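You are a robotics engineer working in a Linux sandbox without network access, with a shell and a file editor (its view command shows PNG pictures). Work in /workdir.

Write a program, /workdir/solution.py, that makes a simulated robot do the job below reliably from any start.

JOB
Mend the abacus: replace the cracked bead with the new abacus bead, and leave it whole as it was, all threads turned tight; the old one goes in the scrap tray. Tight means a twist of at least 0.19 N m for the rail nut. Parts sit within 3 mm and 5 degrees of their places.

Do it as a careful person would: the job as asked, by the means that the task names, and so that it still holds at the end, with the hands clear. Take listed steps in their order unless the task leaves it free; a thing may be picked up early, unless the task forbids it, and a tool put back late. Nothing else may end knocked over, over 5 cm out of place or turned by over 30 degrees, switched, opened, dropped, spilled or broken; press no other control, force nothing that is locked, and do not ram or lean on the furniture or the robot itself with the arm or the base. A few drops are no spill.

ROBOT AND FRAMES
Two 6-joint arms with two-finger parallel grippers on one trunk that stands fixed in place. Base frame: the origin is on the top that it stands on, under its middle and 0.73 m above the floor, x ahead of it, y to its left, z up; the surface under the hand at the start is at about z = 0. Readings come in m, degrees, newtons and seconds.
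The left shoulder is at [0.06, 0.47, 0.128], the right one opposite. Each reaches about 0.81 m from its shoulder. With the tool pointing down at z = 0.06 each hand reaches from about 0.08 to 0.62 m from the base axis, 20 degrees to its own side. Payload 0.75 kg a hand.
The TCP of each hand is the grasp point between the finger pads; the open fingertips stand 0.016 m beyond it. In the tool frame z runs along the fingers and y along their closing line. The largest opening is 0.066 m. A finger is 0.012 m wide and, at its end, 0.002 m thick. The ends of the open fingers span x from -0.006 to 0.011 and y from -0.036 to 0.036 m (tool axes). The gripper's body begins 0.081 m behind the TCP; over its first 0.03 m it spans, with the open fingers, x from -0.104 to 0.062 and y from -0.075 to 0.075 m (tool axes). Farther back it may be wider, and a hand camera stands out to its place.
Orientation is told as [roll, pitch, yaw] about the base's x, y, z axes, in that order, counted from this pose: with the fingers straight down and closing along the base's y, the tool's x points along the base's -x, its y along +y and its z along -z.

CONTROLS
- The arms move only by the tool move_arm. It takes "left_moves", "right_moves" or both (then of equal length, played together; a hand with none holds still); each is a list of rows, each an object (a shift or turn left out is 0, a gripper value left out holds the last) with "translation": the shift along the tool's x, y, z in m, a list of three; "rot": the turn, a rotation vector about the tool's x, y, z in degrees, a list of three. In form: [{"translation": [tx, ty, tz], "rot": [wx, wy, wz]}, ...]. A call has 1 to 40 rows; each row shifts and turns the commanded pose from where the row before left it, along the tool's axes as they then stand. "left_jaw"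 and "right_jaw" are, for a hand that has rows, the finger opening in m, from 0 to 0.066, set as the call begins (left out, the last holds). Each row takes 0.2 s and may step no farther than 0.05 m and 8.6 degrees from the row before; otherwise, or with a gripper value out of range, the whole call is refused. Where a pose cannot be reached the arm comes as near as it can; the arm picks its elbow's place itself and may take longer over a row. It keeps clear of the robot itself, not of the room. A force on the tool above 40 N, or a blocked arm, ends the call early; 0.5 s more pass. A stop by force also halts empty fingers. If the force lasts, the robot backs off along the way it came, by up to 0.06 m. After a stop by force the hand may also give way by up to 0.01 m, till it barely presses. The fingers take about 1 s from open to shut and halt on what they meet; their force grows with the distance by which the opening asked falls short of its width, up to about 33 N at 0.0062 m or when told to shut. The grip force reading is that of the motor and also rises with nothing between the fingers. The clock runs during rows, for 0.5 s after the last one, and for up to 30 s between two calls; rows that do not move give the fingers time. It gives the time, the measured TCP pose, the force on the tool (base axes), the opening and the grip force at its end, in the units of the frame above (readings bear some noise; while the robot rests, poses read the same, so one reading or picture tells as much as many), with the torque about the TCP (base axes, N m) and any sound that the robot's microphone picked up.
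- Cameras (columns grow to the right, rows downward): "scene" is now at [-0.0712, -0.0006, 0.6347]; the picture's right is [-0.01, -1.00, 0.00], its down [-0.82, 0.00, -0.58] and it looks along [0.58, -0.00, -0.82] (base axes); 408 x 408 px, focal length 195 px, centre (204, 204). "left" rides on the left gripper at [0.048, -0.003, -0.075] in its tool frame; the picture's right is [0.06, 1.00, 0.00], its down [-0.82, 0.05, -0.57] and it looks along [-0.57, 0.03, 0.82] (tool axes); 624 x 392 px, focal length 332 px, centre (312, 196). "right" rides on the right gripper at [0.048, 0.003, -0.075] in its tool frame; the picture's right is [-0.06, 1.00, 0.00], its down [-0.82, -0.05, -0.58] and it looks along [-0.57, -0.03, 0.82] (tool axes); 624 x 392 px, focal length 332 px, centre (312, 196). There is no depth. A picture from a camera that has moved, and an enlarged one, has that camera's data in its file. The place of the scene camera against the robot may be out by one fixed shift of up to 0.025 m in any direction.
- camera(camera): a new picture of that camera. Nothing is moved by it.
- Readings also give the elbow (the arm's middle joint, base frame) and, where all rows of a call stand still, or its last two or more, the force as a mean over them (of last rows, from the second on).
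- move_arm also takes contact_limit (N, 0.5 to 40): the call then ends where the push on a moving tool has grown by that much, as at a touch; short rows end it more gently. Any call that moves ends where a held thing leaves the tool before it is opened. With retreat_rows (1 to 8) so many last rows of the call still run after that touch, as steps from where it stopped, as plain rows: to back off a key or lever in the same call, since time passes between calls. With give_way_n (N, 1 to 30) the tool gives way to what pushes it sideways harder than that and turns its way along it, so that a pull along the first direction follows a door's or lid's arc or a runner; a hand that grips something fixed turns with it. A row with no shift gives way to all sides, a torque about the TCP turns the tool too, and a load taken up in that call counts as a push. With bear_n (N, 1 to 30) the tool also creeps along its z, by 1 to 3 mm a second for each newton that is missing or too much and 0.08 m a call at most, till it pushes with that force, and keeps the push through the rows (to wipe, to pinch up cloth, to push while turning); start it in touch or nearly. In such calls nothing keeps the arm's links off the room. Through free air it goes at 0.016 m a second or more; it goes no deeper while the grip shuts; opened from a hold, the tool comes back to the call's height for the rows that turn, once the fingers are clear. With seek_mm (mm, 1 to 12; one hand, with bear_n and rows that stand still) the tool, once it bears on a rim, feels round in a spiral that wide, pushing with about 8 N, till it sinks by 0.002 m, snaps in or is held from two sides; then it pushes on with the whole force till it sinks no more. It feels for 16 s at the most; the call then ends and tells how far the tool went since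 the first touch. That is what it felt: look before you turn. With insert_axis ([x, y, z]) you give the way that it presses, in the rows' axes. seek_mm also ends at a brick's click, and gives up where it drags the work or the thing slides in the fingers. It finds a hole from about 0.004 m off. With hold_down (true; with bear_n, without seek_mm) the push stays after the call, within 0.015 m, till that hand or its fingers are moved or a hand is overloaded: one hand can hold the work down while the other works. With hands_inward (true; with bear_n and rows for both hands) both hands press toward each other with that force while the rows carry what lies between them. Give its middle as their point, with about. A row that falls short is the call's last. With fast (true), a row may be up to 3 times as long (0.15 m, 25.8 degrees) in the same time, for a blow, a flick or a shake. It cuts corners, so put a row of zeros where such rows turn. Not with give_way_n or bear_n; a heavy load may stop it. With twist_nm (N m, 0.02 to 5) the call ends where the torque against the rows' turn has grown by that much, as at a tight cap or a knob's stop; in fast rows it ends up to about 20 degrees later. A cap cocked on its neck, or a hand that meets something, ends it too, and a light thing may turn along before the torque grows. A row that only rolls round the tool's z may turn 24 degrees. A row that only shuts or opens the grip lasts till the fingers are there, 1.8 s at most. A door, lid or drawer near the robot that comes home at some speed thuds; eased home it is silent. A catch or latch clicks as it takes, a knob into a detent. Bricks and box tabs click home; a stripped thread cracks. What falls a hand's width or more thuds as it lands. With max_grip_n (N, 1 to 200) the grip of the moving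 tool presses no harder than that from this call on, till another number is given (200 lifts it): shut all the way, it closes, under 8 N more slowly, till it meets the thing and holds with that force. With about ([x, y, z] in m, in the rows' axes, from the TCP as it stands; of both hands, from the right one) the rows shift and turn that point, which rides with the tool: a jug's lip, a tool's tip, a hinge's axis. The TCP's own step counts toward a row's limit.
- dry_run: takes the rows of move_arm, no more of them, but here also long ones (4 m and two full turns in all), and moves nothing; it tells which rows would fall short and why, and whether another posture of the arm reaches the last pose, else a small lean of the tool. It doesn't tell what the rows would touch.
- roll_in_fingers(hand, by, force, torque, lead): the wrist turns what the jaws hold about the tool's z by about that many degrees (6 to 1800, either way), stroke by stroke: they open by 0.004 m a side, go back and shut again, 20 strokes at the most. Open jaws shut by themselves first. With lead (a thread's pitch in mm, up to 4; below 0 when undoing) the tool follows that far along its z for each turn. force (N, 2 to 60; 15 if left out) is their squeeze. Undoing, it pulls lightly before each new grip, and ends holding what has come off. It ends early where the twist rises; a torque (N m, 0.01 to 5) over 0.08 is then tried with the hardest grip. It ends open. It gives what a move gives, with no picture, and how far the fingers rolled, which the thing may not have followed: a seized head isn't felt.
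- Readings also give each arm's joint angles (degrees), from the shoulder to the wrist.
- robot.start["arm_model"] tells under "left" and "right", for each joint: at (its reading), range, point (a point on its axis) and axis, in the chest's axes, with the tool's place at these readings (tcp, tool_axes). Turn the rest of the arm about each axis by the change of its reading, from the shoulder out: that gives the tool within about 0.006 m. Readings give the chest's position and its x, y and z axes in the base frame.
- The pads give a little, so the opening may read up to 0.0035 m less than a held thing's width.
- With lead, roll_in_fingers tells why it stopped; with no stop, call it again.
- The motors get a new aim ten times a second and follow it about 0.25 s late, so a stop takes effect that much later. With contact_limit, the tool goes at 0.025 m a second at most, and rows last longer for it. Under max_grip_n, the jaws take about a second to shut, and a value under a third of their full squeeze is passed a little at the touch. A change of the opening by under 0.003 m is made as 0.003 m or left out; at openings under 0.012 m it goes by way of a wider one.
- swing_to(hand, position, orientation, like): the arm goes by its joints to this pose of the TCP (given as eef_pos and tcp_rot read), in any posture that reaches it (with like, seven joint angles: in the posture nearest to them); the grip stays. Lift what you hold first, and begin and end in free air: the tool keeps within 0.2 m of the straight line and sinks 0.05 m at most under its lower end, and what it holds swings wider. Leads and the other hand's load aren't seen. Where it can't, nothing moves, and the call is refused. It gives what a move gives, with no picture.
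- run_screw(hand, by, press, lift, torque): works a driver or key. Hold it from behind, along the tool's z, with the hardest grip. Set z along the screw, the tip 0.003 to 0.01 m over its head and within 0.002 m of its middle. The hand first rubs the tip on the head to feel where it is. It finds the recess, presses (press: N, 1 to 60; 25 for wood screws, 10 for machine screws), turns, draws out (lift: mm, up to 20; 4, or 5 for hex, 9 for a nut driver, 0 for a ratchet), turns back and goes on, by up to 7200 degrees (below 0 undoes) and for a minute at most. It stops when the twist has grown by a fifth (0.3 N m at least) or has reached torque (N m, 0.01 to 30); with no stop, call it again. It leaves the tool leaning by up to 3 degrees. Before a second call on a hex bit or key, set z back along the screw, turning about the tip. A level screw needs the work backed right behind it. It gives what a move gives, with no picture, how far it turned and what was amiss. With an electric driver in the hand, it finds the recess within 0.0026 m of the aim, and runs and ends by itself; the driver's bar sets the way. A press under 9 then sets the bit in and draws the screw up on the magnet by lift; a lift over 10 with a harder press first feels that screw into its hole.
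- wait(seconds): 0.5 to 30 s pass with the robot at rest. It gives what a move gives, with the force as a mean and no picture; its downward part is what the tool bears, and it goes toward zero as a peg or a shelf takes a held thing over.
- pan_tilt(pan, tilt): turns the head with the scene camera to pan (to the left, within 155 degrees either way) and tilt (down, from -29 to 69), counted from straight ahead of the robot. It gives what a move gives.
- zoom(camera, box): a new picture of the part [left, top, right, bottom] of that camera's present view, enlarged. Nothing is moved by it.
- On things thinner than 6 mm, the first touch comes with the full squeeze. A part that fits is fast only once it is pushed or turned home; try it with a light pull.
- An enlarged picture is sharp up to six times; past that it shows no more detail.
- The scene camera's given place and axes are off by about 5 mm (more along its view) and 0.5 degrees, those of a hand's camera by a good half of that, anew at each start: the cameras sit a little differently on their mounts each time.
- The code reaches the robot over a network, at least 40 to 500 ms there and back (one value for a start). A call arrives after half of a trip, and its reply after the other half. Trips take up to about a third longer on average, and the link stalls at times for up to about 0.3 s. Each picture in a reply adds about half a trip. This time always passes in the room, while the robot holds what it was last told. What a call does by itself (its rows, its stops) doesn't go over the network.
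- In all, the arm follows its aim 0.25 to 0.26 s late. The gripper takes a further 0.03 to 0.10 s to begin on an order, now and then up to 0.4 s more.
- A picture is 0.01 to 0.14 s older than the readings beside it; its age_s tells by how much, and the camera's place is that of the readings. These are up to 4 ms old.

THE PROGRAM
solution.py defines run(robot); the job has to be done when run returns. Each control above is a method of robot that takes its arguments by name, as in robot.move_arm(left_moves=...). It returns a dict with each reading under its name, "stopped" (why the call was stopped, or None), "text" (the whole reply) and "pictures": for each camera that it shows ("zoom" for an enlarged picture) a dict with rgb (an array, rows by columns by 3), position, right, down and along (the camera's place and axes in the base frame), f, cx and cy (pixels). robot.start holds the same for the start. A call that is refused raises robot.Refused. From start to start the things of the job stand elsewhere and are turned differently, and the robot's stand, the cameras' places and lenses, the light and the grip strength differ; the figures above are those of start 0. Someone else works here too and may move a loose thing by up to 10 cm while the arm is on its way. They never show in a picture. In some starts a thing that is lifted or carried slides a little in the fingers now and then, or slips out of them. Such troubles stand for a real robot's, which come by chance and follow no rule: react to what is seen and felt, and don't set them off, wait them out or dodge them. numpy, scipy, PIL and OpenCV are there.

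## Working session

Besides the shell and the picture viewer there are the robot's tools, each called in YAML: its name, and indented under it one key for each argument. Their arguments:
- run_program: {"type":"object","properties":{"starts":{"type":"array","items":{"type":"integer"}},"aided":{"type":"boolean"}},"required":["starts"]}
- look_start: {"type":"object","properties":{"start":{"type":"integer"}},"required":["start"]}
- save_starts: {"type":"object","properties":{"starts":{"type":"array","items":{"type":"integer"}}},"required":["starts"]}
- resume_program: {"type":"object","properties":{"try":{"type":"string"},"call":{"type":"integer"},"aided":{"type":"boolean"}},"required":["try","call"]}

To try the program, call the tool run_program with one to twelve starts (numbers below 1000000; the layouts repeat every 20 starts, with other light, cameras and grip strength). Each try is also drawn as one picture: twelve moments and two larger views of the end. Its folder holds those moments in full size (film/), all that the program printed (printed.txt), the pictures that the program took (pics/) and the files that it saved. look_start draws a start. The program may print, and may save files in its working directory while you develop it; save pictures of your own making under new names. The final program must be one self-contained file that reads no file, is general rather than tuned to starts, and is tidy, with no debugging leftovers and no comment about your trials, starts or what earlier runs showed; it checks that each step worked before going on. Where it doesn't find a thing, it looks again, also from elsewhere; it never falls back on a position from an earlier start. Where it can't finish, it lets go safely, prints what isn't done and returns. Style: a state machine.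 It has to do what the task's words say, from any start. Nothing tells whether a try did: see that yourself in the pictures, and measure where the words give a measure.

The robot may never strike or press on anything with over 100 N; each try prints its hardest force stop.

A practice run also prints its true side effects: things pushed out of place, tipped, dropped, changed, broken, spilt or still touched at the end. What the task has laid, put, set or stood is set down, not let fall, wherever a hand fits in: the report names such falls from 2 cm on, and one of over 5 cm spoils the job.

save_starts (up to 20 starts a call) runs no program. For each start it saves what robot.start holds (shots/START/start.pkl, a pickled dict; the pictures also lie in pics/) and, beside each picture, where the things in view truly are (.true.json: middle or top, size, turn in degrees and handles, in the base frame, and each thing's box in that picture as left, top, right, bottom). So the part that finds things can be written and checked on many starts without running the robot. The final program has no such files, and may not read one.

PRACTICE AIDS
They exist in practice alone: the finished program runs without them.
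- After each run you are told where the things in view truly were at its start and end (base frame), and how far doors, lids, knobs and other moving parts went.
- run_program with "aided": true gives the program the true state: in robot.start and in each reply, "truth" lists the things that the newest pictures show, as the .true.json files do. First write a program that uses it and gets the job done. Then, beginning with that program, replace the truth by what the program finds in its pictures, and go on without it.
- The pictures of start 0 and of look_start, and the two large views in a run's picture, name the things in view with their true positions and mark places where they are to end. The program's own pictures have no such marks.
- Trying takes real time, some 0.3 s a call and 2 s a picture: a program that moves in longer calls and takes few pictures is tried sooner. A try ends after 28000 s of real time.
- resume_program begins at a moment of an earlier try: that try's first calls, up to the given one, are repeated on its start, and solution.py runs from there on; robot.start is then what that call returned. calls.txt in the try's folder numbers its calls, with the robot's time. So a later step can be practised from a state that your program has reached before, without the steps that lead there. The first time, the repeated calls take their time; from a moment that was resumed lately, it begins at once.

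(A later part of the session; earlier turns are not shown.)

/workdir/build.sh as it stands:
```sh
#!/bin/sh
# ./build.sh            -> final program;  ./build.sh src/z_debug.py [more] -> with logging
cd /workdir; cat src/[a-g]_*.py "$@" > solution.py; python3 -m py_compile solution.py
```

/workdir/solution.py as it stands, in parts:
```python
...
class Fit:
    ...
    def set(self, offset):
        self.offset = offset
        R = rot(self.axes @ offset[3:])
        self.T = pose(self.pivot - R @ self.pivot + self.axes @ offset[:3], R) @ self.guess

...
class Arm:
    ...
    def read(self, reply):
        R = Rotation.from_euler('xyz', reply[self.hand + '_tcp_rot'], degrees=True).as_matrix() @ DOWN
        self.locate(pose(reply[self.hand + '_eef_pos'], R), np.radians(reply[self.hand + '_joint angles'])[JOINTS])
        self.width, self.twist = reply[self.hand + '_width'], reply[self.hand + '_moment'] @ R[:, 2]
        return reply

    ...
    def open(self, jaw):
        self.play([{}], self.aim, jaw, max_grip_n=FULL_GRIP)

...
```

run_program:
  starts: [100,101,102,103,104,105,106,107,108,109,110,111]
  aided: true

```text
start 100: the program ran to its end; ended at 991 s after 603 calls; force stops 0; side effects: none; picture: runs/023_start100/film.png
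truly, at the start (base frame, m): abacus bead middle [0.338, 0.168, 0.033], turned -90.0 degrees; abacus bead middle [0.338, 0.134, 0.033], turned -90.0 degrees; abacus bead middle [0.338, 0.1, 0.033], turned -90.0 degrees; abacus bead middle [0.338, 0.066, 0.033], turned -90.0 degrees; abacus bead middle [0.338, 0.032, 0.033], turned -90.0 degrees; abacus beam middle [0.338, 0.1, 0.059], turned -90.0 degrees; abacus bead middle [0.338, 0.168, 0.074], turned -90.0 degrees; abacus bead middle [0.338, 0.168, 0.108], turned -90.0 degrees; abacus bead middle [0.338, 0.168, 0.125], turned -90.0 degrees; abacus bead middle [0.338, 0.134, 0.074], turned -90.0 degrees; abacus bead middle [0.338, 0.134, 0.091], turned -90.0 degrees; abacus bead middle [0.338, 0.134, 0.108], turned -90.0 degrees; abacus bead middle [0.338, 0.134, 0.125], turned -90.0 degrees; abacus bead middle [0.338, 0.1, 0.074], turned -90.0 degrees; abacus bead middle [0.196, -0.002, 0.009], turned 164.0 degrees; abacus bead middle [0.338, 0.1, 0.108], turned -90.0 degrees
truly, at the end (base frame, m): abacus bead middle [0.339, 0.168, 0.033], turned -90.0 degrees; abacus bead middle [0.339, 0.134, 0.033], turned -90.0 degrees; abacus bead middle [0.339, 0.1, 0.033], turned -90.0 degrees; abacus bead middle [0.339, 0.066, 0.033], turned -90.0 degrees; abacus bead middle [0.338, 0.031, 0.033], turned -90.0 degrees; abacus beam middle [0.339, 0.1, 0.059], turned -90.0 degrees; abacus bead middle [0.339, 0.167, 0.074], turned -90.0 degrees; abacus bead middle [0.339, 0.168, 0.091], turned -90.0 degrees; abacus bead middle [0.339, 0.167, 0.108], turned -90.0 degrees; abacus bead middle [0.339, 0.168, 0.125], turned -90.0 degrees; abacus bead middle [0.339, 0.134, 0.074], turned -90.0 degrees; abacus bead middle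 [0.339, 0.134, 0.091], turned -90.0 degrees; abacus bead middle [0.339, 0.134, 0.108], turned -90.0 degrees; abacus bead middle [0.339, 0.134, 0.125], turned -90.0 degrees; abacus bead middle [0.338, 0.099, 0.074], turned -90.0 degrees; abacus bead middle [0.338, 0.099, 0.091], turned 147.0 degrees
The abacus is mended, its nuts are tight, and the cracked bead is in the scrap tray.
t 991 stops 1

start 101: the program ran to its end; ended at 954 s after 613 calls; force stops 0; side effects: none; picture: runs/023_start101/film.png
truly, at the start (base frame, m): abacus bead middle [0.338, 0.168, 0.033], turned -90.0 degrees; abacus bead middle [0.338, 0.134, 0.033], turned -90.0 degrees; abacus bead middle [0.338, 0.1, 0.033], turned -90.0 degrees; abacus bead middle [0.338, 0.066, 0.033], turned -90.0 degrees; abacus bead middle [0.338, 0.032, 0.033], turned -90.0 degrees; abacus beam middle [0.338, 0.1, 0.059], turned -90.0 degrees; abacus bead middle [0.338, 0.168, 0.074], turned -90.0 degrees; abacus bead middle [0.338, 0.168, 0.091], turned -90.0 degrees; abacus bead middle [0.338, 0.168, 0.108], turned -90.0 degrees; abacus bead middle [0.338, 0.168, 0.125], turned -90.0 degrees; abacus bead middle [0.338, 0.134, 0.074], turned -90.0 degrees; abacus bead middle [0.338, 0.134, 0.091], turned -90.0 degrees; abacus bead middle [0.338, 0.134, 0.108], turned -90.0 degrees; abacus bead middle [0.338, 0.134, 0.125], turned -90.0 degrees; abacus bead middle [0.338, 0.1, 0.074], turned -90.0 degrees; abacus bead middle [0.197, 0.057, 0.009], turned 133.0 degrees
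truly, at the end (base frame, m): abacus bead middle [0.338, 0.168, 0.033], turned -90.0 degrees; abacus bead middle [0.338, 0.134, 0.033], turned -90.0 degrees; abacus bead middle [0.338, 0.1, 0.033], turned -90.0 degrees; abacus bead middle [0.339, 0.066, 0.033], turned -90.0 degrees; abacus bead middle [0.339, 0.032, 0.033], turned -90.0 degrees; abacus beam middle [0.338, 0.1, 0.059], turned -90.0 degrees; abacus bead middle [0.338, 0.168, 0.074], turned -90.0 degrees; abacus bead middle [0.338, 0.168, 0.091], turned -90.0 degrees; abacus bead middle [0.338, 0.168, 0.108], turned -90.0 degrees; abacus bead middle [0.338, 0.168, 0.125], turned -90.0 degrees; abacus bead middle [0.338, 0.134, 0.074], turned -90.0 degrees; abacus bead middle [0.338, 0.134, 0.091], turned -90.0 degrees; abacus bead middle [0.338, 0.134, 0.108], turned -90.0 degrees; abacus bead middle [0.338, 0.134, 0.125], turned -90.0 degrees; abacus bead middle [0.339, 0.1, 0.074], turned -90.0 degrees; abacus bead middle [0.338, 0.101, 0.091], turned 113.0 degrees
The abacus is mended, its nuts are tight, and the cracked bead is in the scrap tray.
t 954 stops 2

start 102: the program ran to its end; ended at 990 s after 669 calls; force stops 0; side effects: none; picture: runs/023_start102/film.png
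truly, at the start (base frame, m): abacus bead middle [0.338, 0.168, 0.033], turned -90.0 degrees; abacus bead middle [0.338, 0.134, 0.033], turned -90.0 degrees; abacus bead middle [0.338, 0.1, 0.033], turned -90.0 degrees; abacus bead middle [0.338, 0.066, 0.033], turned -90.0 degrees; abacus bead middle [0.338, 0.032, 0.033], turned -90.0 degrees; abacus beam middle [0.338, 0.1, 0.059], turned -90.0 degrees; abacus bead middle [0.338, 0.168, 0.074], turned -90.0 degrees; abacus bead middle [0.338, 0.168, 0.091], turned -90.0 degrees; abacus bead middle [0.338, 0.168, 0.108], turned -90.0 degrees; abacus bead middle [0.338, 0.168, 0.125], turned -90.0 degrees; abacus bead middle [0.338, 0.134, 0.074], turned -90.0 degrees; abacus bead middle [0.338, 0.134, 0.091], turned -90.0 degrees; abacus bead middle [0.338, 0.134, 0.108], turned -90.0 degrees; abacus bead middle [0.338, 0.134, 0.125], turned -90.0 degrees; abacus bead middle [0.338, 0.1, 0.074], turned -90.0 degrees; abacus bead middle [0.141, 0.07, 0.009], turned -133.0 degrees
truly, at the end (base frame, m): abacus bead middle [0.338, 0.168, 0.033], turned -90.0 degrees; abacus bead middle [0.338, 0.134, 0.033], turned -90.0 degrees; abacus bead middle [0.338, 0.1, 0.033], turned -90.0 degrees; abacus bead middle [0.338, 0.066, 0.033], turned -90.0 degrees; abacus bead middle [0.338, 0.032, 0.033], turned -90.0 degrees; abacus beam middle [0.338, 0.1, 0.059], turned -90.0 degrees; abacus bead middle [0.338, 0.168, 0.074], turned -90.0 degrees; abacus bead middle [0.338, 0.168, 0.091], turned -90.0 degrees; abacus bead middle [0.338, 0.168, 0.108], turned -90.0 degrees; abacus bead middle [0.338, 0.168, 0.125], turned -90.0 degrees; abacus bead middle [0.338, 0.134, 0.074], turned -90.0 degrees; abacus bead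 middle [0.338, 0.134, 0.091], turned -90.0 degrees; abacus bead middle [0.338, 0.134, 0.108], turned -90.0 degrees; abacus bead middle [0.338, 0.134, 0.125], turned -90.0 degrees; abacus bead middle [0.338, 0.1, 0.074], turned -90.0 degrees; abacus bead middle [0.338, 0.1, 0.091], turned -157.0 degrees
The abacus is mended, its nuts are tight, and the cracked bead is in the scrap tray.
t 990 stops 1

start 103: the program ran to its end; ended at 784 s after 551 calls; force stops 0; side effects: none; picture: runs/023_start103/film.png
truly, at the start (base frame, m): abacus beam middle [0.188, 0.15, 0.059], turned -90.0 degrees; abacus bead middle [0.188, 0.218, 0.074], turned -90.0 degrees; abacus bead middle [0.188, 0.218, 0.091], turned -90.0 degrees; abacus bead middle [0.188, 0.218, 0.108], turned -90.0 degrees; abacus bead middle [0.188, 0.218, 0.125], turned -90.0 degrees; abacus bead middle [0.188, 0.184, 0.074], turned -90.0 degrees; abacus bead middle [0.188, 0.184, 0.091], turned -90.0 degrees; abacus bead middle [0.188, 0.184, 0.108], turned -90.0 degrees; abacus bead middle [0.188, 0.184, 0.125], turned -90.0 degrees; abacus bead middle [0.188, 0.15, 0.074], turned -90.0 degrees; abacus bead middle [0.264, 0.007, 0.009], turned 92.0 degrees; abacus bead middle [0.188, 0.15, 0.108], turned -90.0 degrees; abacus bead middle [0.188, 0.15, 0.125], turned -90.0 degrees; abacus bead middle [0.188, 0.116, 0.091], turned -90.0 degrees; abacus bead middle [0.188, 0.116, 0.108], turned -90.0 degrees; abacus bead middle [0.188, 0.116, 0.125], turned -90.0 degrees
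truly, at the end (base frame, m): abacus bead middle [0.188, 0.219, 0.033], turned -90.0 degrees; abacus bead middle [0.188, 0.185, 0.033], turned -90.0 degrees; abacus bead middle [0.188, 0.151, 0.033], turned -90.0 degrees; abacus bead middle [0.188, 0.116, 0.033], turned -90.0 degrees; abacus bead middle [0.188, 0.082, 0.033], turned -91.0 degrees; abacus beam middle [0.188, 0.15, 0.059], turned -90.0 degrees; abacus bead middle [0.188, 0.218, 0.074], turned -90.0 degrees; abacus bead middle [0.188, 0.218, 0.091], turned -90.0 degrees; abacus bead middle [0.188, 0.218, 0.108], turned -90.0 degrees; abacus bead middle [0.188, 0.218, 0.125], turned -90.0 degrees; abacus bead middle [0.188, 0.184, 0.074], turned -90.0 degrees; abacus bead middle [0.188, 0.184, 0.091], turned -90.0 degrees; abacus bead middle [0.188, 0.184, 0.108], turned -90.0 degrees; abacus bead middle [0.188, 0.184, 0.125], turned -90.0 degrees; abacus bead middle [0.188, 0.15, 0.074], turned -90.0 degrees; abacus bead middle [0.188, 0.151, 0.091], turned 67.0 degrees
The abacus is mended, its nuts are tight, and the cracked bead is in the scrap tray.
t 784 stops 0

start 104: the program ran to its end; ended at 942 s after 525 calls; force stops 0; side effects: none; picture: runs/023_start104/film.png
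truly, at the start (base frame, m): abacus bead middle [0.288, 0.068, 0.033], turned -90.0 degrees; abacus bead middle [0.288, 0.034, 0.033], turned -90.0 degrees; abacus bead middle [0.288, 0.0, 0.033], turned -90.0 degrees; abacus bead middle [0.288, -0.034, 0.033], turned -90.0 degrees; abacus bead middle [0.288, -0.068, 0.033], turned -90.0 degrees; abacus beam middle [0.288, 0.0, 0.059], turned -90.0 degrees; abacus bead middle [0.288, 0.068, 0.074], turned -90.0 degrees; abacus bead middle [0.288, 0.068, 0.091], turned -90.0 degrees; abacus bead middle [0.288, 0.068, 0.108], turned -90.0 degrees; abacus bead middle [0.288, 0.068, 0.125], turned -90.0 degrees; abacus bead middle [0.288, 0.034, 0.074], turned -90.0 degrees; abacus bead middle [0.288, 0.034, 0.091], turned -90.0 degrees; abacus bead middle [0.288, 0.034, 0.108], turned -90.0 degrees; abacus bead middle [0.288, 0.034, 0.125], turned -90.0 degrees; abacus bead middle [0.288, 0.0, 0.074], turned -90.0 degrees; abacus bead middle [0.13, -0.023, 0.009], turned -77.0 degrees
truly, at the end (base frame, m): abacus bead middle [0.288, 0.068, 0.033], turned -90.0 degrees; abacus bead middle [0.288, 0.034, 0.033], turned -90.0 degrees; abacus bead middle [0.288, 0.0, 0.033], turned -90.0 degrees; abacus bead middle [0.288, -0.034, 0.033], turned -90.0 degrees; abacus bead middle [0.288, -0.068, 0.033], turned -90.0 degrees; abacus beam middle [0.288, 0.0, 0.059], turned -90.0 degrees; abacus bead middle [0.288, 0.068, 0.074], turned -90.0 degrees; abacus bead middle [0.288, 0.068, 0.091], turned -90.0 degrees; abacus bead middle [0.288, 0.068, 0.108], turned -90.0 degrees; abacus bead middle [0.288, 0.068, 0.125], turned -90.0 degrees; abacus bead middle [0.288, 0.034, 0.074], turned -90.0 degrees; abacus bead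 middle [0.288, 0.034, 0.091], turned -90.0 degrees; abacus bead middle [0.288, 0.034, 0.108], turned -90.0 degrees; abacus bead middle [0.288, 0.034, 0.125], turned -90.0 degrees; abacus bead middle [0.288, 0.0, 0.074], turned -91.0 degrees; abacus bead middle [0.288, 0.0, 0.091], turned -113.0 degrees
The abacus is mended, its nuts are tight, and the cracked bead is in the scrap tray.
t 942 stops 0

start 105: the program ran to its end; ended at 878 s after 657 calls; force stops 0; side effects: none; picture: runs/023_start105/film.png
truly, at the start (base frame, m): abacus bead middle [0.338, 0.218, 0.033], turned -90.0 degrees; abacus bead middle [0.338, 0.184, 0.033], turned -90.0 degrees; abacus bead middle [0.338, 0.15, 0.033], turned -90.0 degrees; abacus beam middle [0.338, 0.15, 0.059], turned -90.0 degrees; abacus bead middle [0.338, 0.218, 0.074], turned -90.0 degrees; abacus bead middle [0.338, 0.218, 0.091], turned -90.0 degrees; abacus bead middle [0.338, 0.218, 0.108], turned -90.0 degrees; abacus bead middle [0.338, 0.218, 0.125], turned -90.0 degrees; abacus bead middle [0.338, 0.184, 0.074], turned -90.0 degrees; abacus bead middle [0.338, 0.184, 0.091], turned -90.0 degrees; abacus bead middle [0.338, 0.184, 0.108], turned -90.0 degrees; abacus bead middle [0.338, 0.184, 0.125], turned -90.0 degrees; abacus bead middle [0.248, 0.188, 0.009], turned -62.0 degrees; abacus bead middle [0.338, 0.15, 0.125], turned -90.0 degrees; abacus bead middle [0.338, 0.116, 0.125], turned -90.0 degrees; abacus bead middle [0.338, 0.082, 0.125], turned -90.0 degrees
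truly, at the end (base frame, m): abacus bead middle [0.338, 0.218, 0.033], turned -90.0 degrees; abacus bead middle [0.338, 0.184, 0.033], turned -90.0 degrees; abacus bead middle [0.338, 0.15, 0.033], turned -90.0 degrees; abacus bead middle [0.338, 0.115, 0.033], turned -90.0 degrees; abacus bead middle [0.338, 0.081, 0.033], turned -90.0 degrees; abacus beam middle [0.338, 0.15, 0.059], turned -90.0 degrees; abacus bead middle [0.338, 0.218, 0.074], turned -90.0 degrees; abacus bead middle [0.338, 0.218, 0.091], turned -90.0 degrees; abacus bead middle [0.338, 0.218, 0.108], turned -90.0 degrees; abacus bead middle [0.338, 0.218, 0.125], turned -90.0 degrees; abacus bead middle [0.338, 0.184, 0.074], turned -90.0 degrees; abacus bead middle [0.338, 0.184, 0.091], turned -90.0 degrees; abacus bead middle [0.338, 0.184, 0.108], turned -90.0 degrees; abacus bead middle [0.338, 0.184, 0.125], turned -90.0 degrees; abacus bead middle [0.338, 0.15, 0.074], turned -90.0 degrees; abacus bead middle [0.338, 0.149, 0.091], turned -66.0 degrees
The abacus is mended, its nuts are tight, and the cracked bead is in the scrap tray.
t 878 stops 0

start 106: the program ran to its end; ended at 879 s after 571 calls; force stops 0; side effects: none; picture: runs/023_start106/film.png
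truly, at the start (base frame, m): abacus beam middle [0.238, 0.1, 0.059], turned -90.0 degrees; abacus bead middle [0.238, 0.168, 0.125], turned -90.0 degrees; abacus bead middle [0.238, 0.134, 0.125], turned -90.0 degrees; abacus bead middle [0.328, 0.257, 0.009], turned 106.0 degrees; abacus bead middle [0.238, 0.066, 0.125], turned -90.0 degrees; abacus bead middle [0.238, 0.032, 0.125], turned -90.0 degrees; abacus rail middle [0.238, 0.1, 0.156], turned -90.0 degrees; rail nut middle [0.238, 0.196, 0.17], turned -90.0 degrees; rail nut middle [0.238, 0.004, 0.17], turned -90.0 degrees; soroban scrap top [0.274, -0.142, 0.004], turned -155.0 degrees; leaflet middle [0.499, 0.278, 0.133], turned -98.0 degrees; abacus frame middle [0.238, 0.1, 0.091], turned -90.0 degrees; polish tin middle [0.588, -0.42, 0.013], turned -90.0 degrees
truly, at the end (base frame, m): abacus bead middle [0.238, 0.168, 0.033], turned -90.0 degrees; abacus bead middle [0.238, 0.134, 0.033], turned -90.0 degrees; abacus bead middle [0.238, 0.1, 0.033], turned -90.0 degrees; abacus bead middle [0.238, 0.066, 0.033], turned -90.0 degrees; abacus bead middle [0.238, 0.032, 0.033], turned -90.0 degrees; abacus beam middle [0.238, 0.1, 0.059], turned -90.0 degrees; abacus bead middle [0.238, 0.168, 0.074], turned -90.0 degrees; abacus bead middle [0.238, 0.168, 0.091], turned -90.0 degrees; abacus bead middle [0.238, 0.168, 0.108], turned -90.0 degrees; abacus bead middle [0.238, 0.168, 0.125], turned -90.0 degrees; abacus bead middle [0.238, 0.134, 0.074], turned -90.0 degrees; abacus bead middle [0.238, 0.134, 0.091], turned -90.0 degrees; abacus bead middle [0.238, 0.134, 0.108], turned -90.0 degrees; abacus bead middle [0.238, 0.134, 0.125], turned -90.0 degrees; abacus bead middle [0.238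, 0.1, 0.074], turned -90.0 degrees; abacus bead middle [0.238, 0.1, 0.091], turned -178.0 degrees
The abacus is mended, its nuts are tight, and the cracked bead is in the scrap tray.
t 879 stops 1

start 107: the program ran to its end; ended at 945 s after 589 calls; force stops 0; side effects: none; picture: runs/023_start107/film.png
truly, at the start (base frame, m): abacus bead middle [0.338, 0.168, 0.033], turned -90.0 degrees; abacus bead middle [0.338, 0.134, 0.033], turned -90.0 degrees; abacus bead middle [0.338, 0.1, 0.033], turned -90.0 degrees; abacus bead middle [0.338, 0.066, 0.033], turned -90.0 degrees; abacus bead middle [0.338, 0.032, 0.033], turned -90.0 degrees; abacus beam middle [0.338, 0.1, 0.059], turned -90.0 degrees; abacus bead middle [0.338, 0.168, 0.074], turned -90.0 degrees; abacus bead middle [0.338, 0.168, 0.091], turned -90.0 degrees; abacus bead middle [0.338, 0.168, 0.108], turned -90.0 degrees; abacus bead middle [0.338, 0.168, 0.125], turned -90.0 degrees; abacus bead middle [0.338, 0.134, 0.074], turned -90.0 degrees; abacus bead middle [0.338, 0.134, 0.091], turned -90.0 degrees; abacus bead middle [0.338, 0.134, 0.108], turned -90.0 degrees; abacus bead middle [0.338, 0.134, 0.125], turned -90.0 degrees; abacus bead middle [0.338, 0.1, 0.074], turned -90.0 degrees; abacus bead middle [0.434, -0.113, 0.009], turned -146.0 degrees
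truly, at the end (base frame, m): abacus bead middle [0.339, 0.168, 0.033], turned -90.0 degrees; abacus bead middle [0.338, 0.133, 0.033], turned -90.0 degrees; abacus bead middle [0.338, 0.1, 0.033], turned -90.0 degrees; abacus bead middle [0.338, 0.065, 0.033], turned -90.0 degrees; abacus bead middle [0.338, 0.032, 0.033], turned -90.0 degrees; abacus beam middle [0.338, 0.1, 0.059], turned -90.0 degrees; abacus bead middle [0.338, 0.168, 0.074], turned -90.0 degrees; abacus bead middle [0.338, 0.168, 0.091], turned -90.0 degrees; abacus bead middle [0.338, 0.168, 0.108], turned -90.0 degrees; abacus bead middle [0.338, 0.168, 0.125], turned -90.0 degrees; abacus bead middle [0.338, 0.134, 0.074], turned -90.0 degrees; abacus bead middle [0.338, 0.134, 0.091], turned -90.0 degrees; abacus bead middle [0.338, 0.134, 0.108], turned -90.0 degrees; abacus bead middle [0.338, 0.134, 0.125], turned -90.0 degrees; abacus bead middle [0.338, 0.1, 0.074], turned -90.0 degrees; abacus bead middle [0.338, 0.1, 0.091], turned -104.0 degrees
The abacus is mended, its nuts are tight, and the cracked bead is in the scrap tray.
t 945 stops 1

start 108: the program ran to its end; ended at 1015 s after 618 calls; force stops 0; side effects: none; picture: runs/023_start108/film.png
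truly, at the start (base frame, m): abacus beam middle [0.238, 0.1, 0.059], turned -90.0 degrees; abacus bead middle [0.305, -0.063, 0.009], turned -145.0 degrees; abacus rail middle [0.238, 0.1, 0.156], turned -90.0 degrees; rail nut middle [0.238, 0.196, 0.17], turned -90.0 degrees; rail nut middle [0.238, 0.004, 0.17], turned -90.0 degrees; soroban scrap top [0.126, -0.12, 0.004], turned 146.0 degrees; leaflet middle [0.483, 0.392, 0.133], turned -86.0 degrees; abacus frame middle [0.238, 0.1, 0.091], turned -90.0 degrees; scrap tray middle [0.126, -0.12, 0.013], turned 146.0 degrees
truly, at the end (base frame, m): abacus bead middle [0.238, 0.169, 0.033], turned -90.0 degrees; abacus bead middle [0.239, 0.135, 0.033], turned -90.0 degrees; abacus bead middle [0.238, 0.101, 0.033], turned -90.0 degrees; abacus bead middle [0.238, 0.066, 0.033], turned -90.0 degrees; abacus bead middle [0.238, 0.032, 0.033], turned -90.0 degrees; abacus beam middle [0.238, 0.101, 0.059], turned -90.0 degrees; abacus bead middle [0.238, 0.169, 0.074], turned -90.0 degrees; abacus bead middle [0.238, 0.169, 0.091], turned -90.0 degrees; abacus bead middle [0.238, 0.169, 0.108], turned -90.0 degrees; abacus bead middle [0.238, 0.169, 0.125], turned -90.0 degrees; abacus bead middle [0.238, 0.135, 0.074], turned -90.0 degrees; abacus bead middle [0.238, 0.135, 0.091], turned -90.0 degrees; abacus bead middle [0.238, 0.135, 0.108], turned -90.0 degrees; abacus bead middle [0.238, 0.135, 0.125], turned -90.0 degrees; abacus bead middle [0.238, 0.101, 0.074], turned -89.0 degrees; abacus bead middle [0.238, 0.101, 0.091], turned 169.0 degrees
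The abacus is mended, its nuts are tight, and the cracked bead is in the scrap tray.
t 1015 stops 1

start 109: the program ran to its end; ended at 943 s after 628 calls; force stops 0; side effects: none; picture: runs/023_start109/film.png
truly, at the start (base frame, m): abacus beam middle [0.288, 0.0, 0.059], turned -90.0 degrees; abacus bead middle [0.288, 0.068, 0.125], turned -90.0 degrees; abacus bead middle [0.37, -0.146, 0.009], turned 126.0 degrees; abacus rail middle [0.288, 0.0, 0.156], turned -90.0 degrees; rail nut middle [0.288, 0.096, 0.17], turned -90.0 degrees; rail nut middle [0.288, -0.096, 0.17], turned -90.0 degrees; soroban scrap top [0.283, -0.28, 0.004], turned -73.0 degrees; abacus frame middle [0.288, 0.0, 0.091], turned -90.0 degrees; scrap tray middle [0.283, -0.28, 0.013], turned -73.0 degrees; leaflet middle [0.488, 0.373, 0.133], turned -100.0 degrees
truly, at the end (base frame, m): abacus bead middle [0.288, 0.068, 0.033], turned -90.0 degrees; abacus bead middle [0.288, 0.034, 0.033], turned -90.0 degrees; abacus bead middle [0.288, 0.0, 0.033], turned -90.0 degrees; abacus bead middle [0.288, -0.034, 0.033], turned -90.0 degrees; abacus bead middle [0.288, -0.068, 0.033], turned -90.0 degrees; abacus beam middle [0.288, 0.0, 0.059], turned -90.0 degrees; abacus bead middle [0.288, 0.068, 0.074], turned -90.0 degrees; abacus bead middle [0.288, 0.068, 0.091], turned -90.0 degrees; abacus bead middle [0.288, 0.068, 0.108], turned -90.0 degrees; abacus bead middle [0.288, 0.068, 0.125], turned -90.0 degrees; abacus bead middle [0.288, 0.034, 0.074], turned -90.0 degrees; abacus bead middle [0.288, 0.034, 0.091], turned -90.0 degrees; abacus bead middle [0.288, 0.034, 0.108], turned -90.0 degrees; abacus bead middle [0.288, 0.033,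 0.125], turned -90.0 degrees; abacus bead middle [0.288, 0.0, 0.074], turned -90.0 degrees; abacus bead middle [0.288, -0.001, 0.091], turned 67.0 degrees
The abacus is mended, its nuts are tight, and the cracked bead is in the scrap tray.
t 943 stops 1

start 110: the program ran to its end; ended at 905 s after 611 calls; force stops 0; side effects: none; picture: runs/023_start110/film.png
truly, at the start (base frame, m): abacus bead middle [0.338, 0.168, 0.033], turned -90.0 degrees; abacus bead middle [0.338, 0.134, 0.033], turned -90.0 degrees; abacus bead middle [0.338, 0.1, 0.033], turned -90.0 degrees; abacus bead middle [0.338, 0.066, 0.033], turned -90.0 degrees; abacus bead middle [0.338, 0.032, 0.033], turned -90.0 degrees; abacus beam middle [0.338, 0.1, 0.059], turned -90.0 degrees; abacus bead middle [0.338, 0.168, 0.074], turned -90.0 degrees; abacus bead middle [0.338, 0.168, 0.091], turned -90.0 degrees; abacus bead middle [0.338, 0.168, 0.108], turned -90.0 degrees; abacus bead middle [0.338, 0.168, 0.125], turned -90.0 degrees; abacus bead middle [0.338, 0.134, 0.074], turned -90.0 degrees; abacus bead middle [0.338, 0.134, 0.091], turned -90.0 degrees; abacus bead middle [0.338, 0.134, 0.108], turned -90.0 degrees; abacus bead middle [0.338, 0.134, 0.125], turned -90.0 degrees; abacus bead middle [0.338, 0.1, 0.074], turned -90.0 degrees; abacus bead middle [0.451, -0.003, 0.009], turned -61.0 degrees
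truly, at the end (base frame, m): abacus bead middle [0.339, 0.168, 0.033], turned -90.0 degrees; abacus bead middle [0.339, 0.134, 0.033], turned -90.0 degrees; abacus bead middle [0.338, 0.1, 0.033], turned -90.0 degrees; abacus bead middle [0.338, 0.066, 0.033], turned -90.0 degrees; abacus bead middle [0.338, 0.032, 0.033], turned -90.0 degrees; abacus beam middle [0.338, 0.1, 0.059], turned -90.0 degrees; abacus bead middle [0.338, 0.168, 0.074], turned -90.0 degrees; abacus bead middle [0.338, 0.168, 0.091], turned -90.0 degrees; abacus bead middle [0.339, 0.168, 0.108], turned -90.0 degrees; abacus bead middle [0.339, 0.168, 0.125], turned -90.0 degrees; abacus bead middle [0.338, 0.134, 0.074], turned -90.0 degrees; abacus bead middle [0.338, 0.134, 0.091], turned -90.0 degrees; abacus bead middle [0.338, 0.134, 0.108], turned -90.0 degrees; abacus bead middle [0.338, 0.134, 0.125], turned -90.0 degrees; abacus bead middle [0.338, 0.1, 0.074], turned -90.0 degrees; abacus bead middle [0.338, 0.1, 0.091], turned -47.0 degrees
The abacus is mended, its nuts are tight, and the cracked bead is in the scrap tray.
t 905 stops 0

start 111: the program ran to its end; ended at 803 s after 524 calls; force stops 0; side effects: none; picture: runs/023_start111/film.png
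truly, at the start (base frame, m): abacus bead middle [0.288, 0.168, 0.033], turned -90.0 degrees; abacus bead middle [0.288, 0.134, 0.033], turned -90.0 degrees; abacus bead middle [0.288, 0.1, 0.033], turned -90.0 degrees; abacus bead middle [0.288, 0.066, 0.033], turned -90.0 degrees; abacus bead middle [0.288, 0.032, 0.033], turned -90.0 degrees; abacus beam middle [0.288, 0.1, 0.059], turned -90.0 degrees; abacus bead middle [0.288, 0.168, 0.074], turned -90.0 degrees; abacus bead middle [0.288, 0.168, 0.091], turned -90.0 degrees; abacus bead middle [0.288, 0.168, 0.108], turned -90.0 degrees; abacus bead middle [0.288, 0.168, 0.125], turned -90.0 degrees; abacus bead middle [0.288, 0.134, 0.074], turned -90.0 degrees; abacus bead middle [0.288, 0.134, 0.091], turned -90.0 degrees; abacus bead middle [0.288, 0.134, 0.108], turned -90.0 degrees; abacus bead middle [0.288, 0.134, 0.125], turned -90.0 degrees; abacus bead middle [0.288, 0.1, 0.074], turned -90.0 degrees; abacus bead middle [0.192, 0.119, 0.009], turned -20.0 degrees
truly, at the end (base frame, m): abacus bead middle [0.288, 0.169, 0.033], turned -90.0 degrees; abacus bead middle [0.288, 0.135, 0.033], turned -90.0 degrees; abacus bead middle [0.288, 0.101, 0.033], turned -90.0 degrees; abacus bead middle [0.288, 0.067, 0.033], turned -90.0 degrees; abacus bead middle [0.287, 0.033, 0.033], turned -90.0 degrees; abacus beam middle [0.288, 0.101, 0.059], turned -90.0 degrees; abacus bead middle [0.288, 0.169, 0.074], turned -90.0 degrees; abacus bead middle [0.288, 0.169, 0.091], turned -90.0 degrees; abacus bead middle [0.288, 0.169, 0.108], turned -90.0 degrees; abacus bead middle [0.288, 0.169, 0.125], turned -90.0 degrees; abacus bead middle [0.288, 0.135, 0.074], turned -90.0 degrees; abacus bead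 middle [0.288, 0.135, 0.091], turned -90.0 degrees; abacus bead middle [0.288, 0.135, 0.108], turned -90.0 degrees; abacus bead middle [0.288, 0.135, 0.125], turned -90.0 degrees; abacus bead middle [0.288, 0.101, 0.074], turned -90.0 degrees; abacus bead middle [0.288, 0.101, 0.091], turned 67.0 degrees
The abacus is mended, its nuts are tight, and the cracked bead is in the scrap tray.
t 803 stops 0
```

```bash
cd /workdir; ls runs/023_start100 | grep -v '^v[0-9]' ; for d in runs/023_*; do echo "== $d"; grep -E -B2 -A1 'RECOVER' $d/log.txt | cut -c1-190; grep -E 'wring' $d/log.txt | awk '{printf "%s ", $3}'; echo; done
```

```text
calls.txt
film
film.png
log.pkl
log.txt
pics
printed.txt
room.png
solution.py
== runs/023_start100
 302.4 SET_DOWN far rail nut left
 307.2    STOP stopped in row 19 (left hand): the held thing left the tool; the commanded pose is now the measured one w 0.0
 307.2 RECOVER far rail nut left
 312.9     line [179. 160.  89.] miss [ 0.04  1.1  -5.5 ] [ 0.82  0.16 -0.19]
0.09 0.42 0.10 0.15 0.48 
== runs/023_start101
 264.9 SET_DOWN far rail nut left
 269.6    STOP stopped in row 19 (left hand): the held thing left the tool; the commanded pose is now the measured one w 0.0003
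 269.6 RECOVER far rail nut left
 274.9     line [194. 158.  88.] miss [-1.32  4.85 -5.15] [ 0.94  0.18 -0.06]
--
 538.3 PUT_ON rail left
 539.7    STOP stopped in row 1 (left hand): the held thing left the tool; the commanded pose is now the measured one w 0.0
 539.7 RECOVER rail left
 544.8     line [226. 219.  95.] miss [-1.88  2.28 -5.69] [ 1.2   0.75 -0.15]
0.09 0.48 0.10 0.23 0.52 
== runs/023_start102
 266.4       like 0.62
 266.4     stud True [-0.53 -0.54  4.06]
 266.4 RECOVER far rail nut left
 271.6     line [326.   6. 211.] miss [ 1.17 -0.13 -3.73] [0.46 0.05 0.35]
0.08 0.44 0.14 0.11 0.44 
== runs/023_start103
0.09 0.31 0.41 0.08 0.09 0.41 
== runs/023_start104
0.09 0.39 0.09 0.29 0.53 
== runs/023_start105
0.11 0.10 0.46 0.11 0.13 0.44 
== runs/023_start106
 296.2 SET_DOWN rail left
 302.0    STOP stopped in row 22 (left hand): the held thing left the tool; the commanded pose is now the measured one w 0.0
 302.0 RECOVER rail left
 307.0     line [308. 462. 141.] miss [-3.11  1.41 -5.53] [0.33 1.21 0.46]
0.08 0.14 0.42 0.09 0.09 0.30 0.45 
== runs/023_start107
 626.0 PUT_ON near rail nut left
 628.7    STOP stopped in row 8 (left hand): the held thing left the tool; the commanded pose is now the measured one w 0.0
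 628.7 RECOVER near rail nut left
 633.8     line [276. 321. 246.] miss [-0.6   0.43 -2.86] [0.28 0.41 0.  ]
0.09 0.42 0.09 0.45 
== runs/023_start108
 280.6 SET_DOWN far rail nut left
 281.9    STOP stopped in row 1 (left hand): the held thing left the tool; the commanded pose is now the measured one w 0.0
 281.9 RECOVER far rail nut left
 287.4     line [240.   6. 240.] miss [  0.06  -1.49 -11.13] [ 1.27  0.49 -0.42]
0.10 0.11 0.45 0.09 0.09 0.37 
== runs/023_start109
 391.9 SET_DOWN cracked bead left
 397.5    STOP stopped in row 16 (left hand): the held thing left the tool; the commanded pose is now the measured one w 0.0
 397.5 RECOVER cracked bead left
 402.4     line [403. -46. 137.] miss [ -1.79   0.7  -12.89] [ 0.92  0.97 -0.38]
0.10 0.11 0.50 0.09 0.11 0.34 0.43 
== runs/023_start110
0.11 0.37 0.11 0.11 0.47 
== runs/023_start111
0.09 0.51 0.08 0.31 0.42 
```

View /workdir/runs/023_start100/film.png

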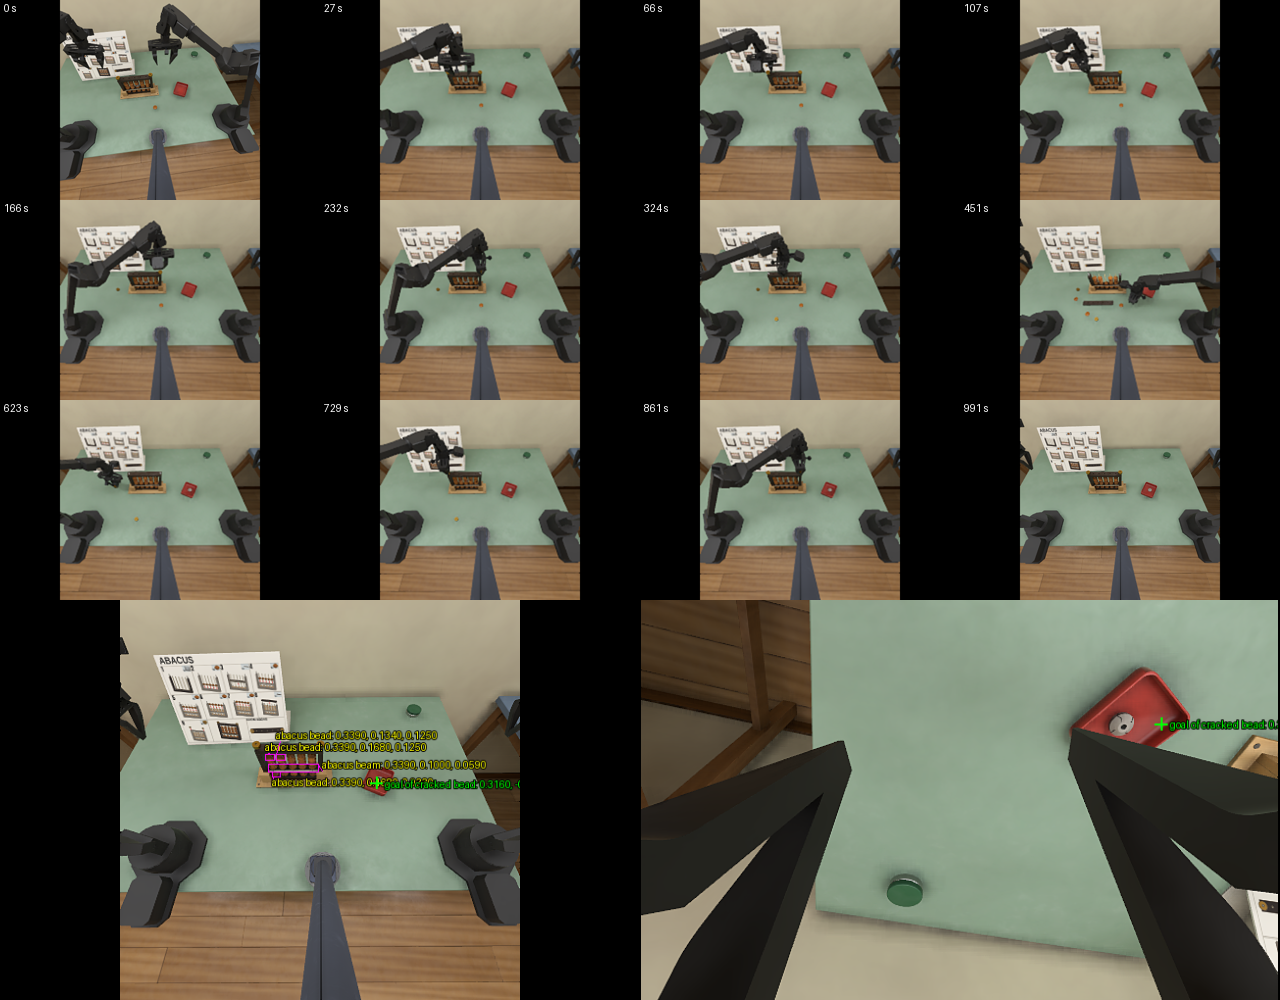

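```bash
cd /workdir; cat lg.sh; for x in "100 285 308" "108 262 300" "102 240 300"; do set -- $x; echo "=== $1"; awk -v a=$2 -v b=$3 '$1>=a && $1<=b' runs/023_start$1/log.txt | grep -v -E ' (fit|like) ' | cut -c1-170; done
```

```text
#!/bin/sh
awk -v a=$2 -v b=$3 '$1>=a && $1<=b' runs/$1/log.txt | grep -v "  fit \|  like " | cut -c1-${4:-150}
=== 100
 287.4     roll 276 z 188.9 J6 -118 tw -0.03
 287.4     sight True [334.12  99.92] 269.48
 287.4     stud True [0.1  0.44 5.07]
 292.3     settle lag0 4.9s [ 0.11  0.76 -3.53] -> [0.49 0.67 2.51] [ 0.4  -0.28  0.18]
 294.1     shut (9,) w 0.0232 z 186.5
 296.0     roll -122 z 187.8 J6 3 tw 0.02
 297.7     shut () w 0.0228 z 188.0
 297.7 LIFT_NUT far rail nut left
 300.7     line [334.   5. 199.] miss [ 0.08  2.68 -4.35] [ 1.11  0.27 -0.15]
 300.7     gauge True [-1.94  0.1   0.55] [ 0.09  2.2  -0.  ]
 300.7     on_frame (array([ 98.12,   0.83, 185.32]), array([185.32, 185.32])) belief [ 97.56   0.66 185.45]
 302.4     line [334.   5. 213.] miss [-0.3  -0.12  0.36] [-0.13 -0.01 -0.06]
 302.4 SET_DOWN far rail nut left
 307.2    STOP stopped in row 19 (left hand): the held thing left the tool; the commanded pose is now the measured one w 0.0
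 307.2 RECOVER far rail nut left
=== 108
 262.8     shut (9,) w 0.0252 z 184.4
 265.9     roll -266 z 185.3 J6 157 tw 0.02
 267.0     settle lag0 0.0s [-0.63 -0.01  0.11] -> [-0.63 -0.01  0.11] [ 0.18 -0.44 -0.  ]
 270.1     roll 266 z 185.8 J6 -108 tw -0.06
 270.1     sight True [238.18 102.24] 270.14
 270.1     stud True [-0.14 -0.37  5.16]
 270.1     settle lag0 0.0s [-0.16  0.07 -0.12] -> [-0.16  0.07 -0.12] [ 0.55 -0.5  -0.21]
 272.4     shut (9,) w 0.0248 z 185.6
 274.3     roll -123 z 185.7 J6 13 tw -0.01
 275.9     shut () w 0.0243 z 185.7
 275.9 LIFT_NUT far rail nut left
 278.8     line [239.   6. 197.] miss [ 1.16 -0.95  2.08] [-0.44 -0.28 -0.18]
 278.8     gauge True [-0.74  0.13 -0.7 ] [-0.34  3.24 -0.01]
 278.8     on_frame (array([ 95.08,  -2.53, 177.99]), array([177.99, 177.99])) belief [ 95.94  -1.55 177.77]
 280.6     line [239.   6. 211.] miss [-0.29 -1.22  0.99] [-0.35  0.02  0.04]
 280.6 SET_DOWN far rail nut left
 281.9    STOP stopped in row 1 (left hand): the held thing left the tool; the commanded pose is now the measured one w 0.0
 281.9 RECOVER far rail nut left
 287.4     line [240.   6. 240.] miss [  0.06  -1.49 -11.13] [ 1.27  0.49 -0.42]
 288.4     set_aim [ 0.    0.01 -0.02 -0.   -0.01 -0.  ]
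 288.4 SEARCH far rail nut left
 290.0    travel left [207.  18. 265.] yaw -15 lean 6 top 265 miss [-0.7   1.06  2.35]
 290.0     sight True [238.72 102.1 ] 270.23
 290.0     on_abacus lost [238.73   6.66 192.77]
 290.0     scan v046 tray [ 130.87 -111.88] [('near rail nut', array([258.65, 317.85])), ('far rail nut', array([238.  ,  20.23])), ('new bead', array([306.69, -63.29]))]
 290.0 PICK_UP far rail nut left
 290.0     grasp far rail nut {} [238.    20.23 163.  ] tilt 0 ('left', 'lean 0', array([ 0.52, -1.93, 17.52]))
 293.6    travel left [239.  18. 221.] yaw -75 lean 1 top 257 miss [ 2.    0.49 -4.52]
 293.6       TRUTH [('rail nut', 235, 19, 175, 90)]
 293.6     lying True [235.28  20.79 162.41] yaw 133.9 tilt 90
 293.6 PICK_UP far rail nut left
 293.6     grasp far rail nut {} [235.28  20.79 162.41] tilt 90 ('left', 'lean 30', array([ 2.77, -0.  , 20.91]))
 298.7    travel left [233.  23. 223.] yaw -46 lean 29 top 225 miss [-0.91 -1.51  3.14]
 298.7     lying True [235.58  20.37 162.48] yaw 134.1 tilt 90
=== 102
 242.1     settle lag1 4.2s [-0.95  0.66 -1.22] -> [ 0.31  1.   -0.8 ] [ 0.05 -0.2   0.07]
 243.7     shut (200,) w 0.0227 z 185.3
 246.7     roll -275 z 185.6 J6 159 tw 0.05
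 247.7     settle lag0 0.0s [ 0.04  1.13 -1.14] -> [ 0.04  1.13 -1.14] [0.13 0.08 0.01]
 250.8     roll 275 z 187.0 J6 -114 tw -0.08
 250.8     sight True [331.14 101.31] 270.77
 250.8     stud True [-0.32 -0.03  2.76]
 253.4     settle lag2 2.6s [ 0.64 -0.23 -2.38] -> [ 0.49 -0.04 -1.46] [ 0.03 -0.27 -0.42]
 255.0     shut (9,) w 0.0237 z 190.2
 258.0     roll -274 z 189.9 J6 158 tw 0.05
 263.2     settle lag0 4.2s [-0.94  0.4  -4.99] -> [ 0.18 -0.56  0.46] [-0.12 -0.12 -0.11]
 266.4     roll 274 z 178.5 J6 -115 tw -0.18
 266.4     sight True [332.63 101.82] 271.02
 266.4     stud True [-0.53 -0.54  4.06]
 266.4 RECOVER far rail nut left
 271.6     line [326.   6. 211.] miss [ 1.17 -0.13 -3.73] [0.46 0.05 0.35]
 272.5     set_aim [-0.   -0.02  0.05  0.    0.02  0.  ]
 272.5 UNSCREW far rail nut left
 274.2    travel left [334.   6. 207.] yaw -179 lean 5 top 215 miss [-1.77 -1.08 -3.  ]
 274.2     sight True [330.79 100.71] 270.77
 274.2     stud True [-0.08 -1.1   2.84]
 275.9     settle lag1 1.7s [-5.7  -2.41 -2.64] -> [-0.88 -1.33  0.52] [-0.15 -0.28  0.11]
 277.3     line [331.   5. 184.] miss [-0.66 -0.29 -1.25] [0.11 0.18 0.06]
 277.3     sight True [330.47 100.84] 270.75
 277.3     stud True [-0.31 -0.57  3.37]
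 277.3     settle lag0 0.0s [-0.36 -0.07 -0.28] -> [-0.36 -0.07 -0.28] [0.11 0.28 0.08]
 279.5     shut (9,) w 0.0237 z 185.0
 282.5     roll -275 z 185.0 J6 159 tw 0.05
 283.5     settle lag0 0.0s [-2.47 -0.74 -0.46] -> [-2.47 -0.74 -0.46] [ 0.24 -0.05  0.01]
 286.8     roll 275 z 184.7 J6 -115 tw -0.05
 286.8     sight True [331.07 101.16] 270.84
 286.8     stud True [-0.22 -0.09  4.65]
 288.2     settle lag1 1.4s [ 0.07 -1.05  0.61] -> [ 0.32 -0.64  0.34] [-0.09 -0.43 -0.6 ]
 289.8     shut (9,) w 0.0234 z 182.8
 292.8     roll -274 z 184.1 J6 158 tw 0.05
 297.2     settle lag8 3.4s [-0.87  0.45  4.26] -> [-1.12  1.37  3.58] [ 0.12 -0.31  0.21]
 298.0     line [333.   4. 184.] miss [0.39 0.57 1.57] [ 0.06 -0.13 -0.02]
```

```bash
cd /workdir; grep -h TEXT runs/023_*/log.txt | cut -c8-120 | sort | uniq -c | sort -rn | head; head -5 runs/023_start100/calls.txt; grep -c . runs/023_start100/calls.txt; grep -i -m3 'stop' runs/023_start100/calls.txt
./build.sh; python3 - <<'E'
import ast, collections, re
src=open('solution.py').read(); t=ast.parse(src)
names=collections.Counter(re.findall(r'[A-Za-z_][A-Za-z_0-9]*', src))
defs=set()
for n in ast.walk(t):
    if isinstance(n,(ast.FunctionDef,ast.ClassDef)): defs.add(n.name)
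    if isinstance(n,ast.Name) and isinstance(n.ctx,ast.Store): defs.add(n.id)
    if isinstance(n,ast.Attribute) and isinstance(n.ctx,ast.Store): defs.add(n.attr)
    if isinstance(n,ast.arg): defs.add(n.arg)
print('used once:', sorted(d for d in defs if names[d]<2))
for f in ast.walk(t):
    if isinstance(f,ast.FunctionDef):
        st={n.id for n in ast.walk(f) if isinstance(n,ast.Name) and isinstance(n.ctx,ast.Store)}|{a.arg for a in f.args.args}
        ld={n.id for n in ast.walk(f) if isinstance(n,ast.Name) and isinstance(n.ctx,ast.Load)}
        if st-ld-{'_','self'}: print(f.name, st-ld-{'_','self'})
print(max(len(l) for l in src.split('\n')), len(src.split('\n')))
E
cat tmp/t2.py | head -20
```

```text
1 0.9 s swing_to
2 3.9 s move_arm
3 4.1 s camera
4 5.2 s swing_to
5 9.7 s move_arm
603
used once: ['a0', 'c0']
hide_fingers {'c0', 'a0'}
152 2002
import pickle,glob,json,time,sys
exec(''.join(open(f).read() for f in sorted(glob.glob('src/[a-g]_*.py')))+open('tmp/nm.py').read())
from PIL import Image
np.set_printoptions(precision=3,suppress=True,linewidth=200)
def load(f):
    c=json.load(open(f[:-4]+'.json')); c['rgb']=np.array(Image.open(f).convert('RGB')); return c
def tile(ims,cols,out='tmp/a.png',sc=1):
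    ims=[cv2.resize(np.ascontiguousarray(i),None,fx=sc,fy=sc,interpolation=cv2.INTER_AREA) for i in ims]
    h=max(i.shape[0] for i in ims); w=max(i.shape[1] for i in ims); W=np.zeros((h*((len(ims)+cols-1)//cols),w*cols,3),np.uint8)
    for k,i in enumerate(ims): W[k//cols*h:k//cols*h+i.shape[0],k%cols*w:k%cols*w+i.shape[1]]=i
    Image.fromarray(W).save(out)
```

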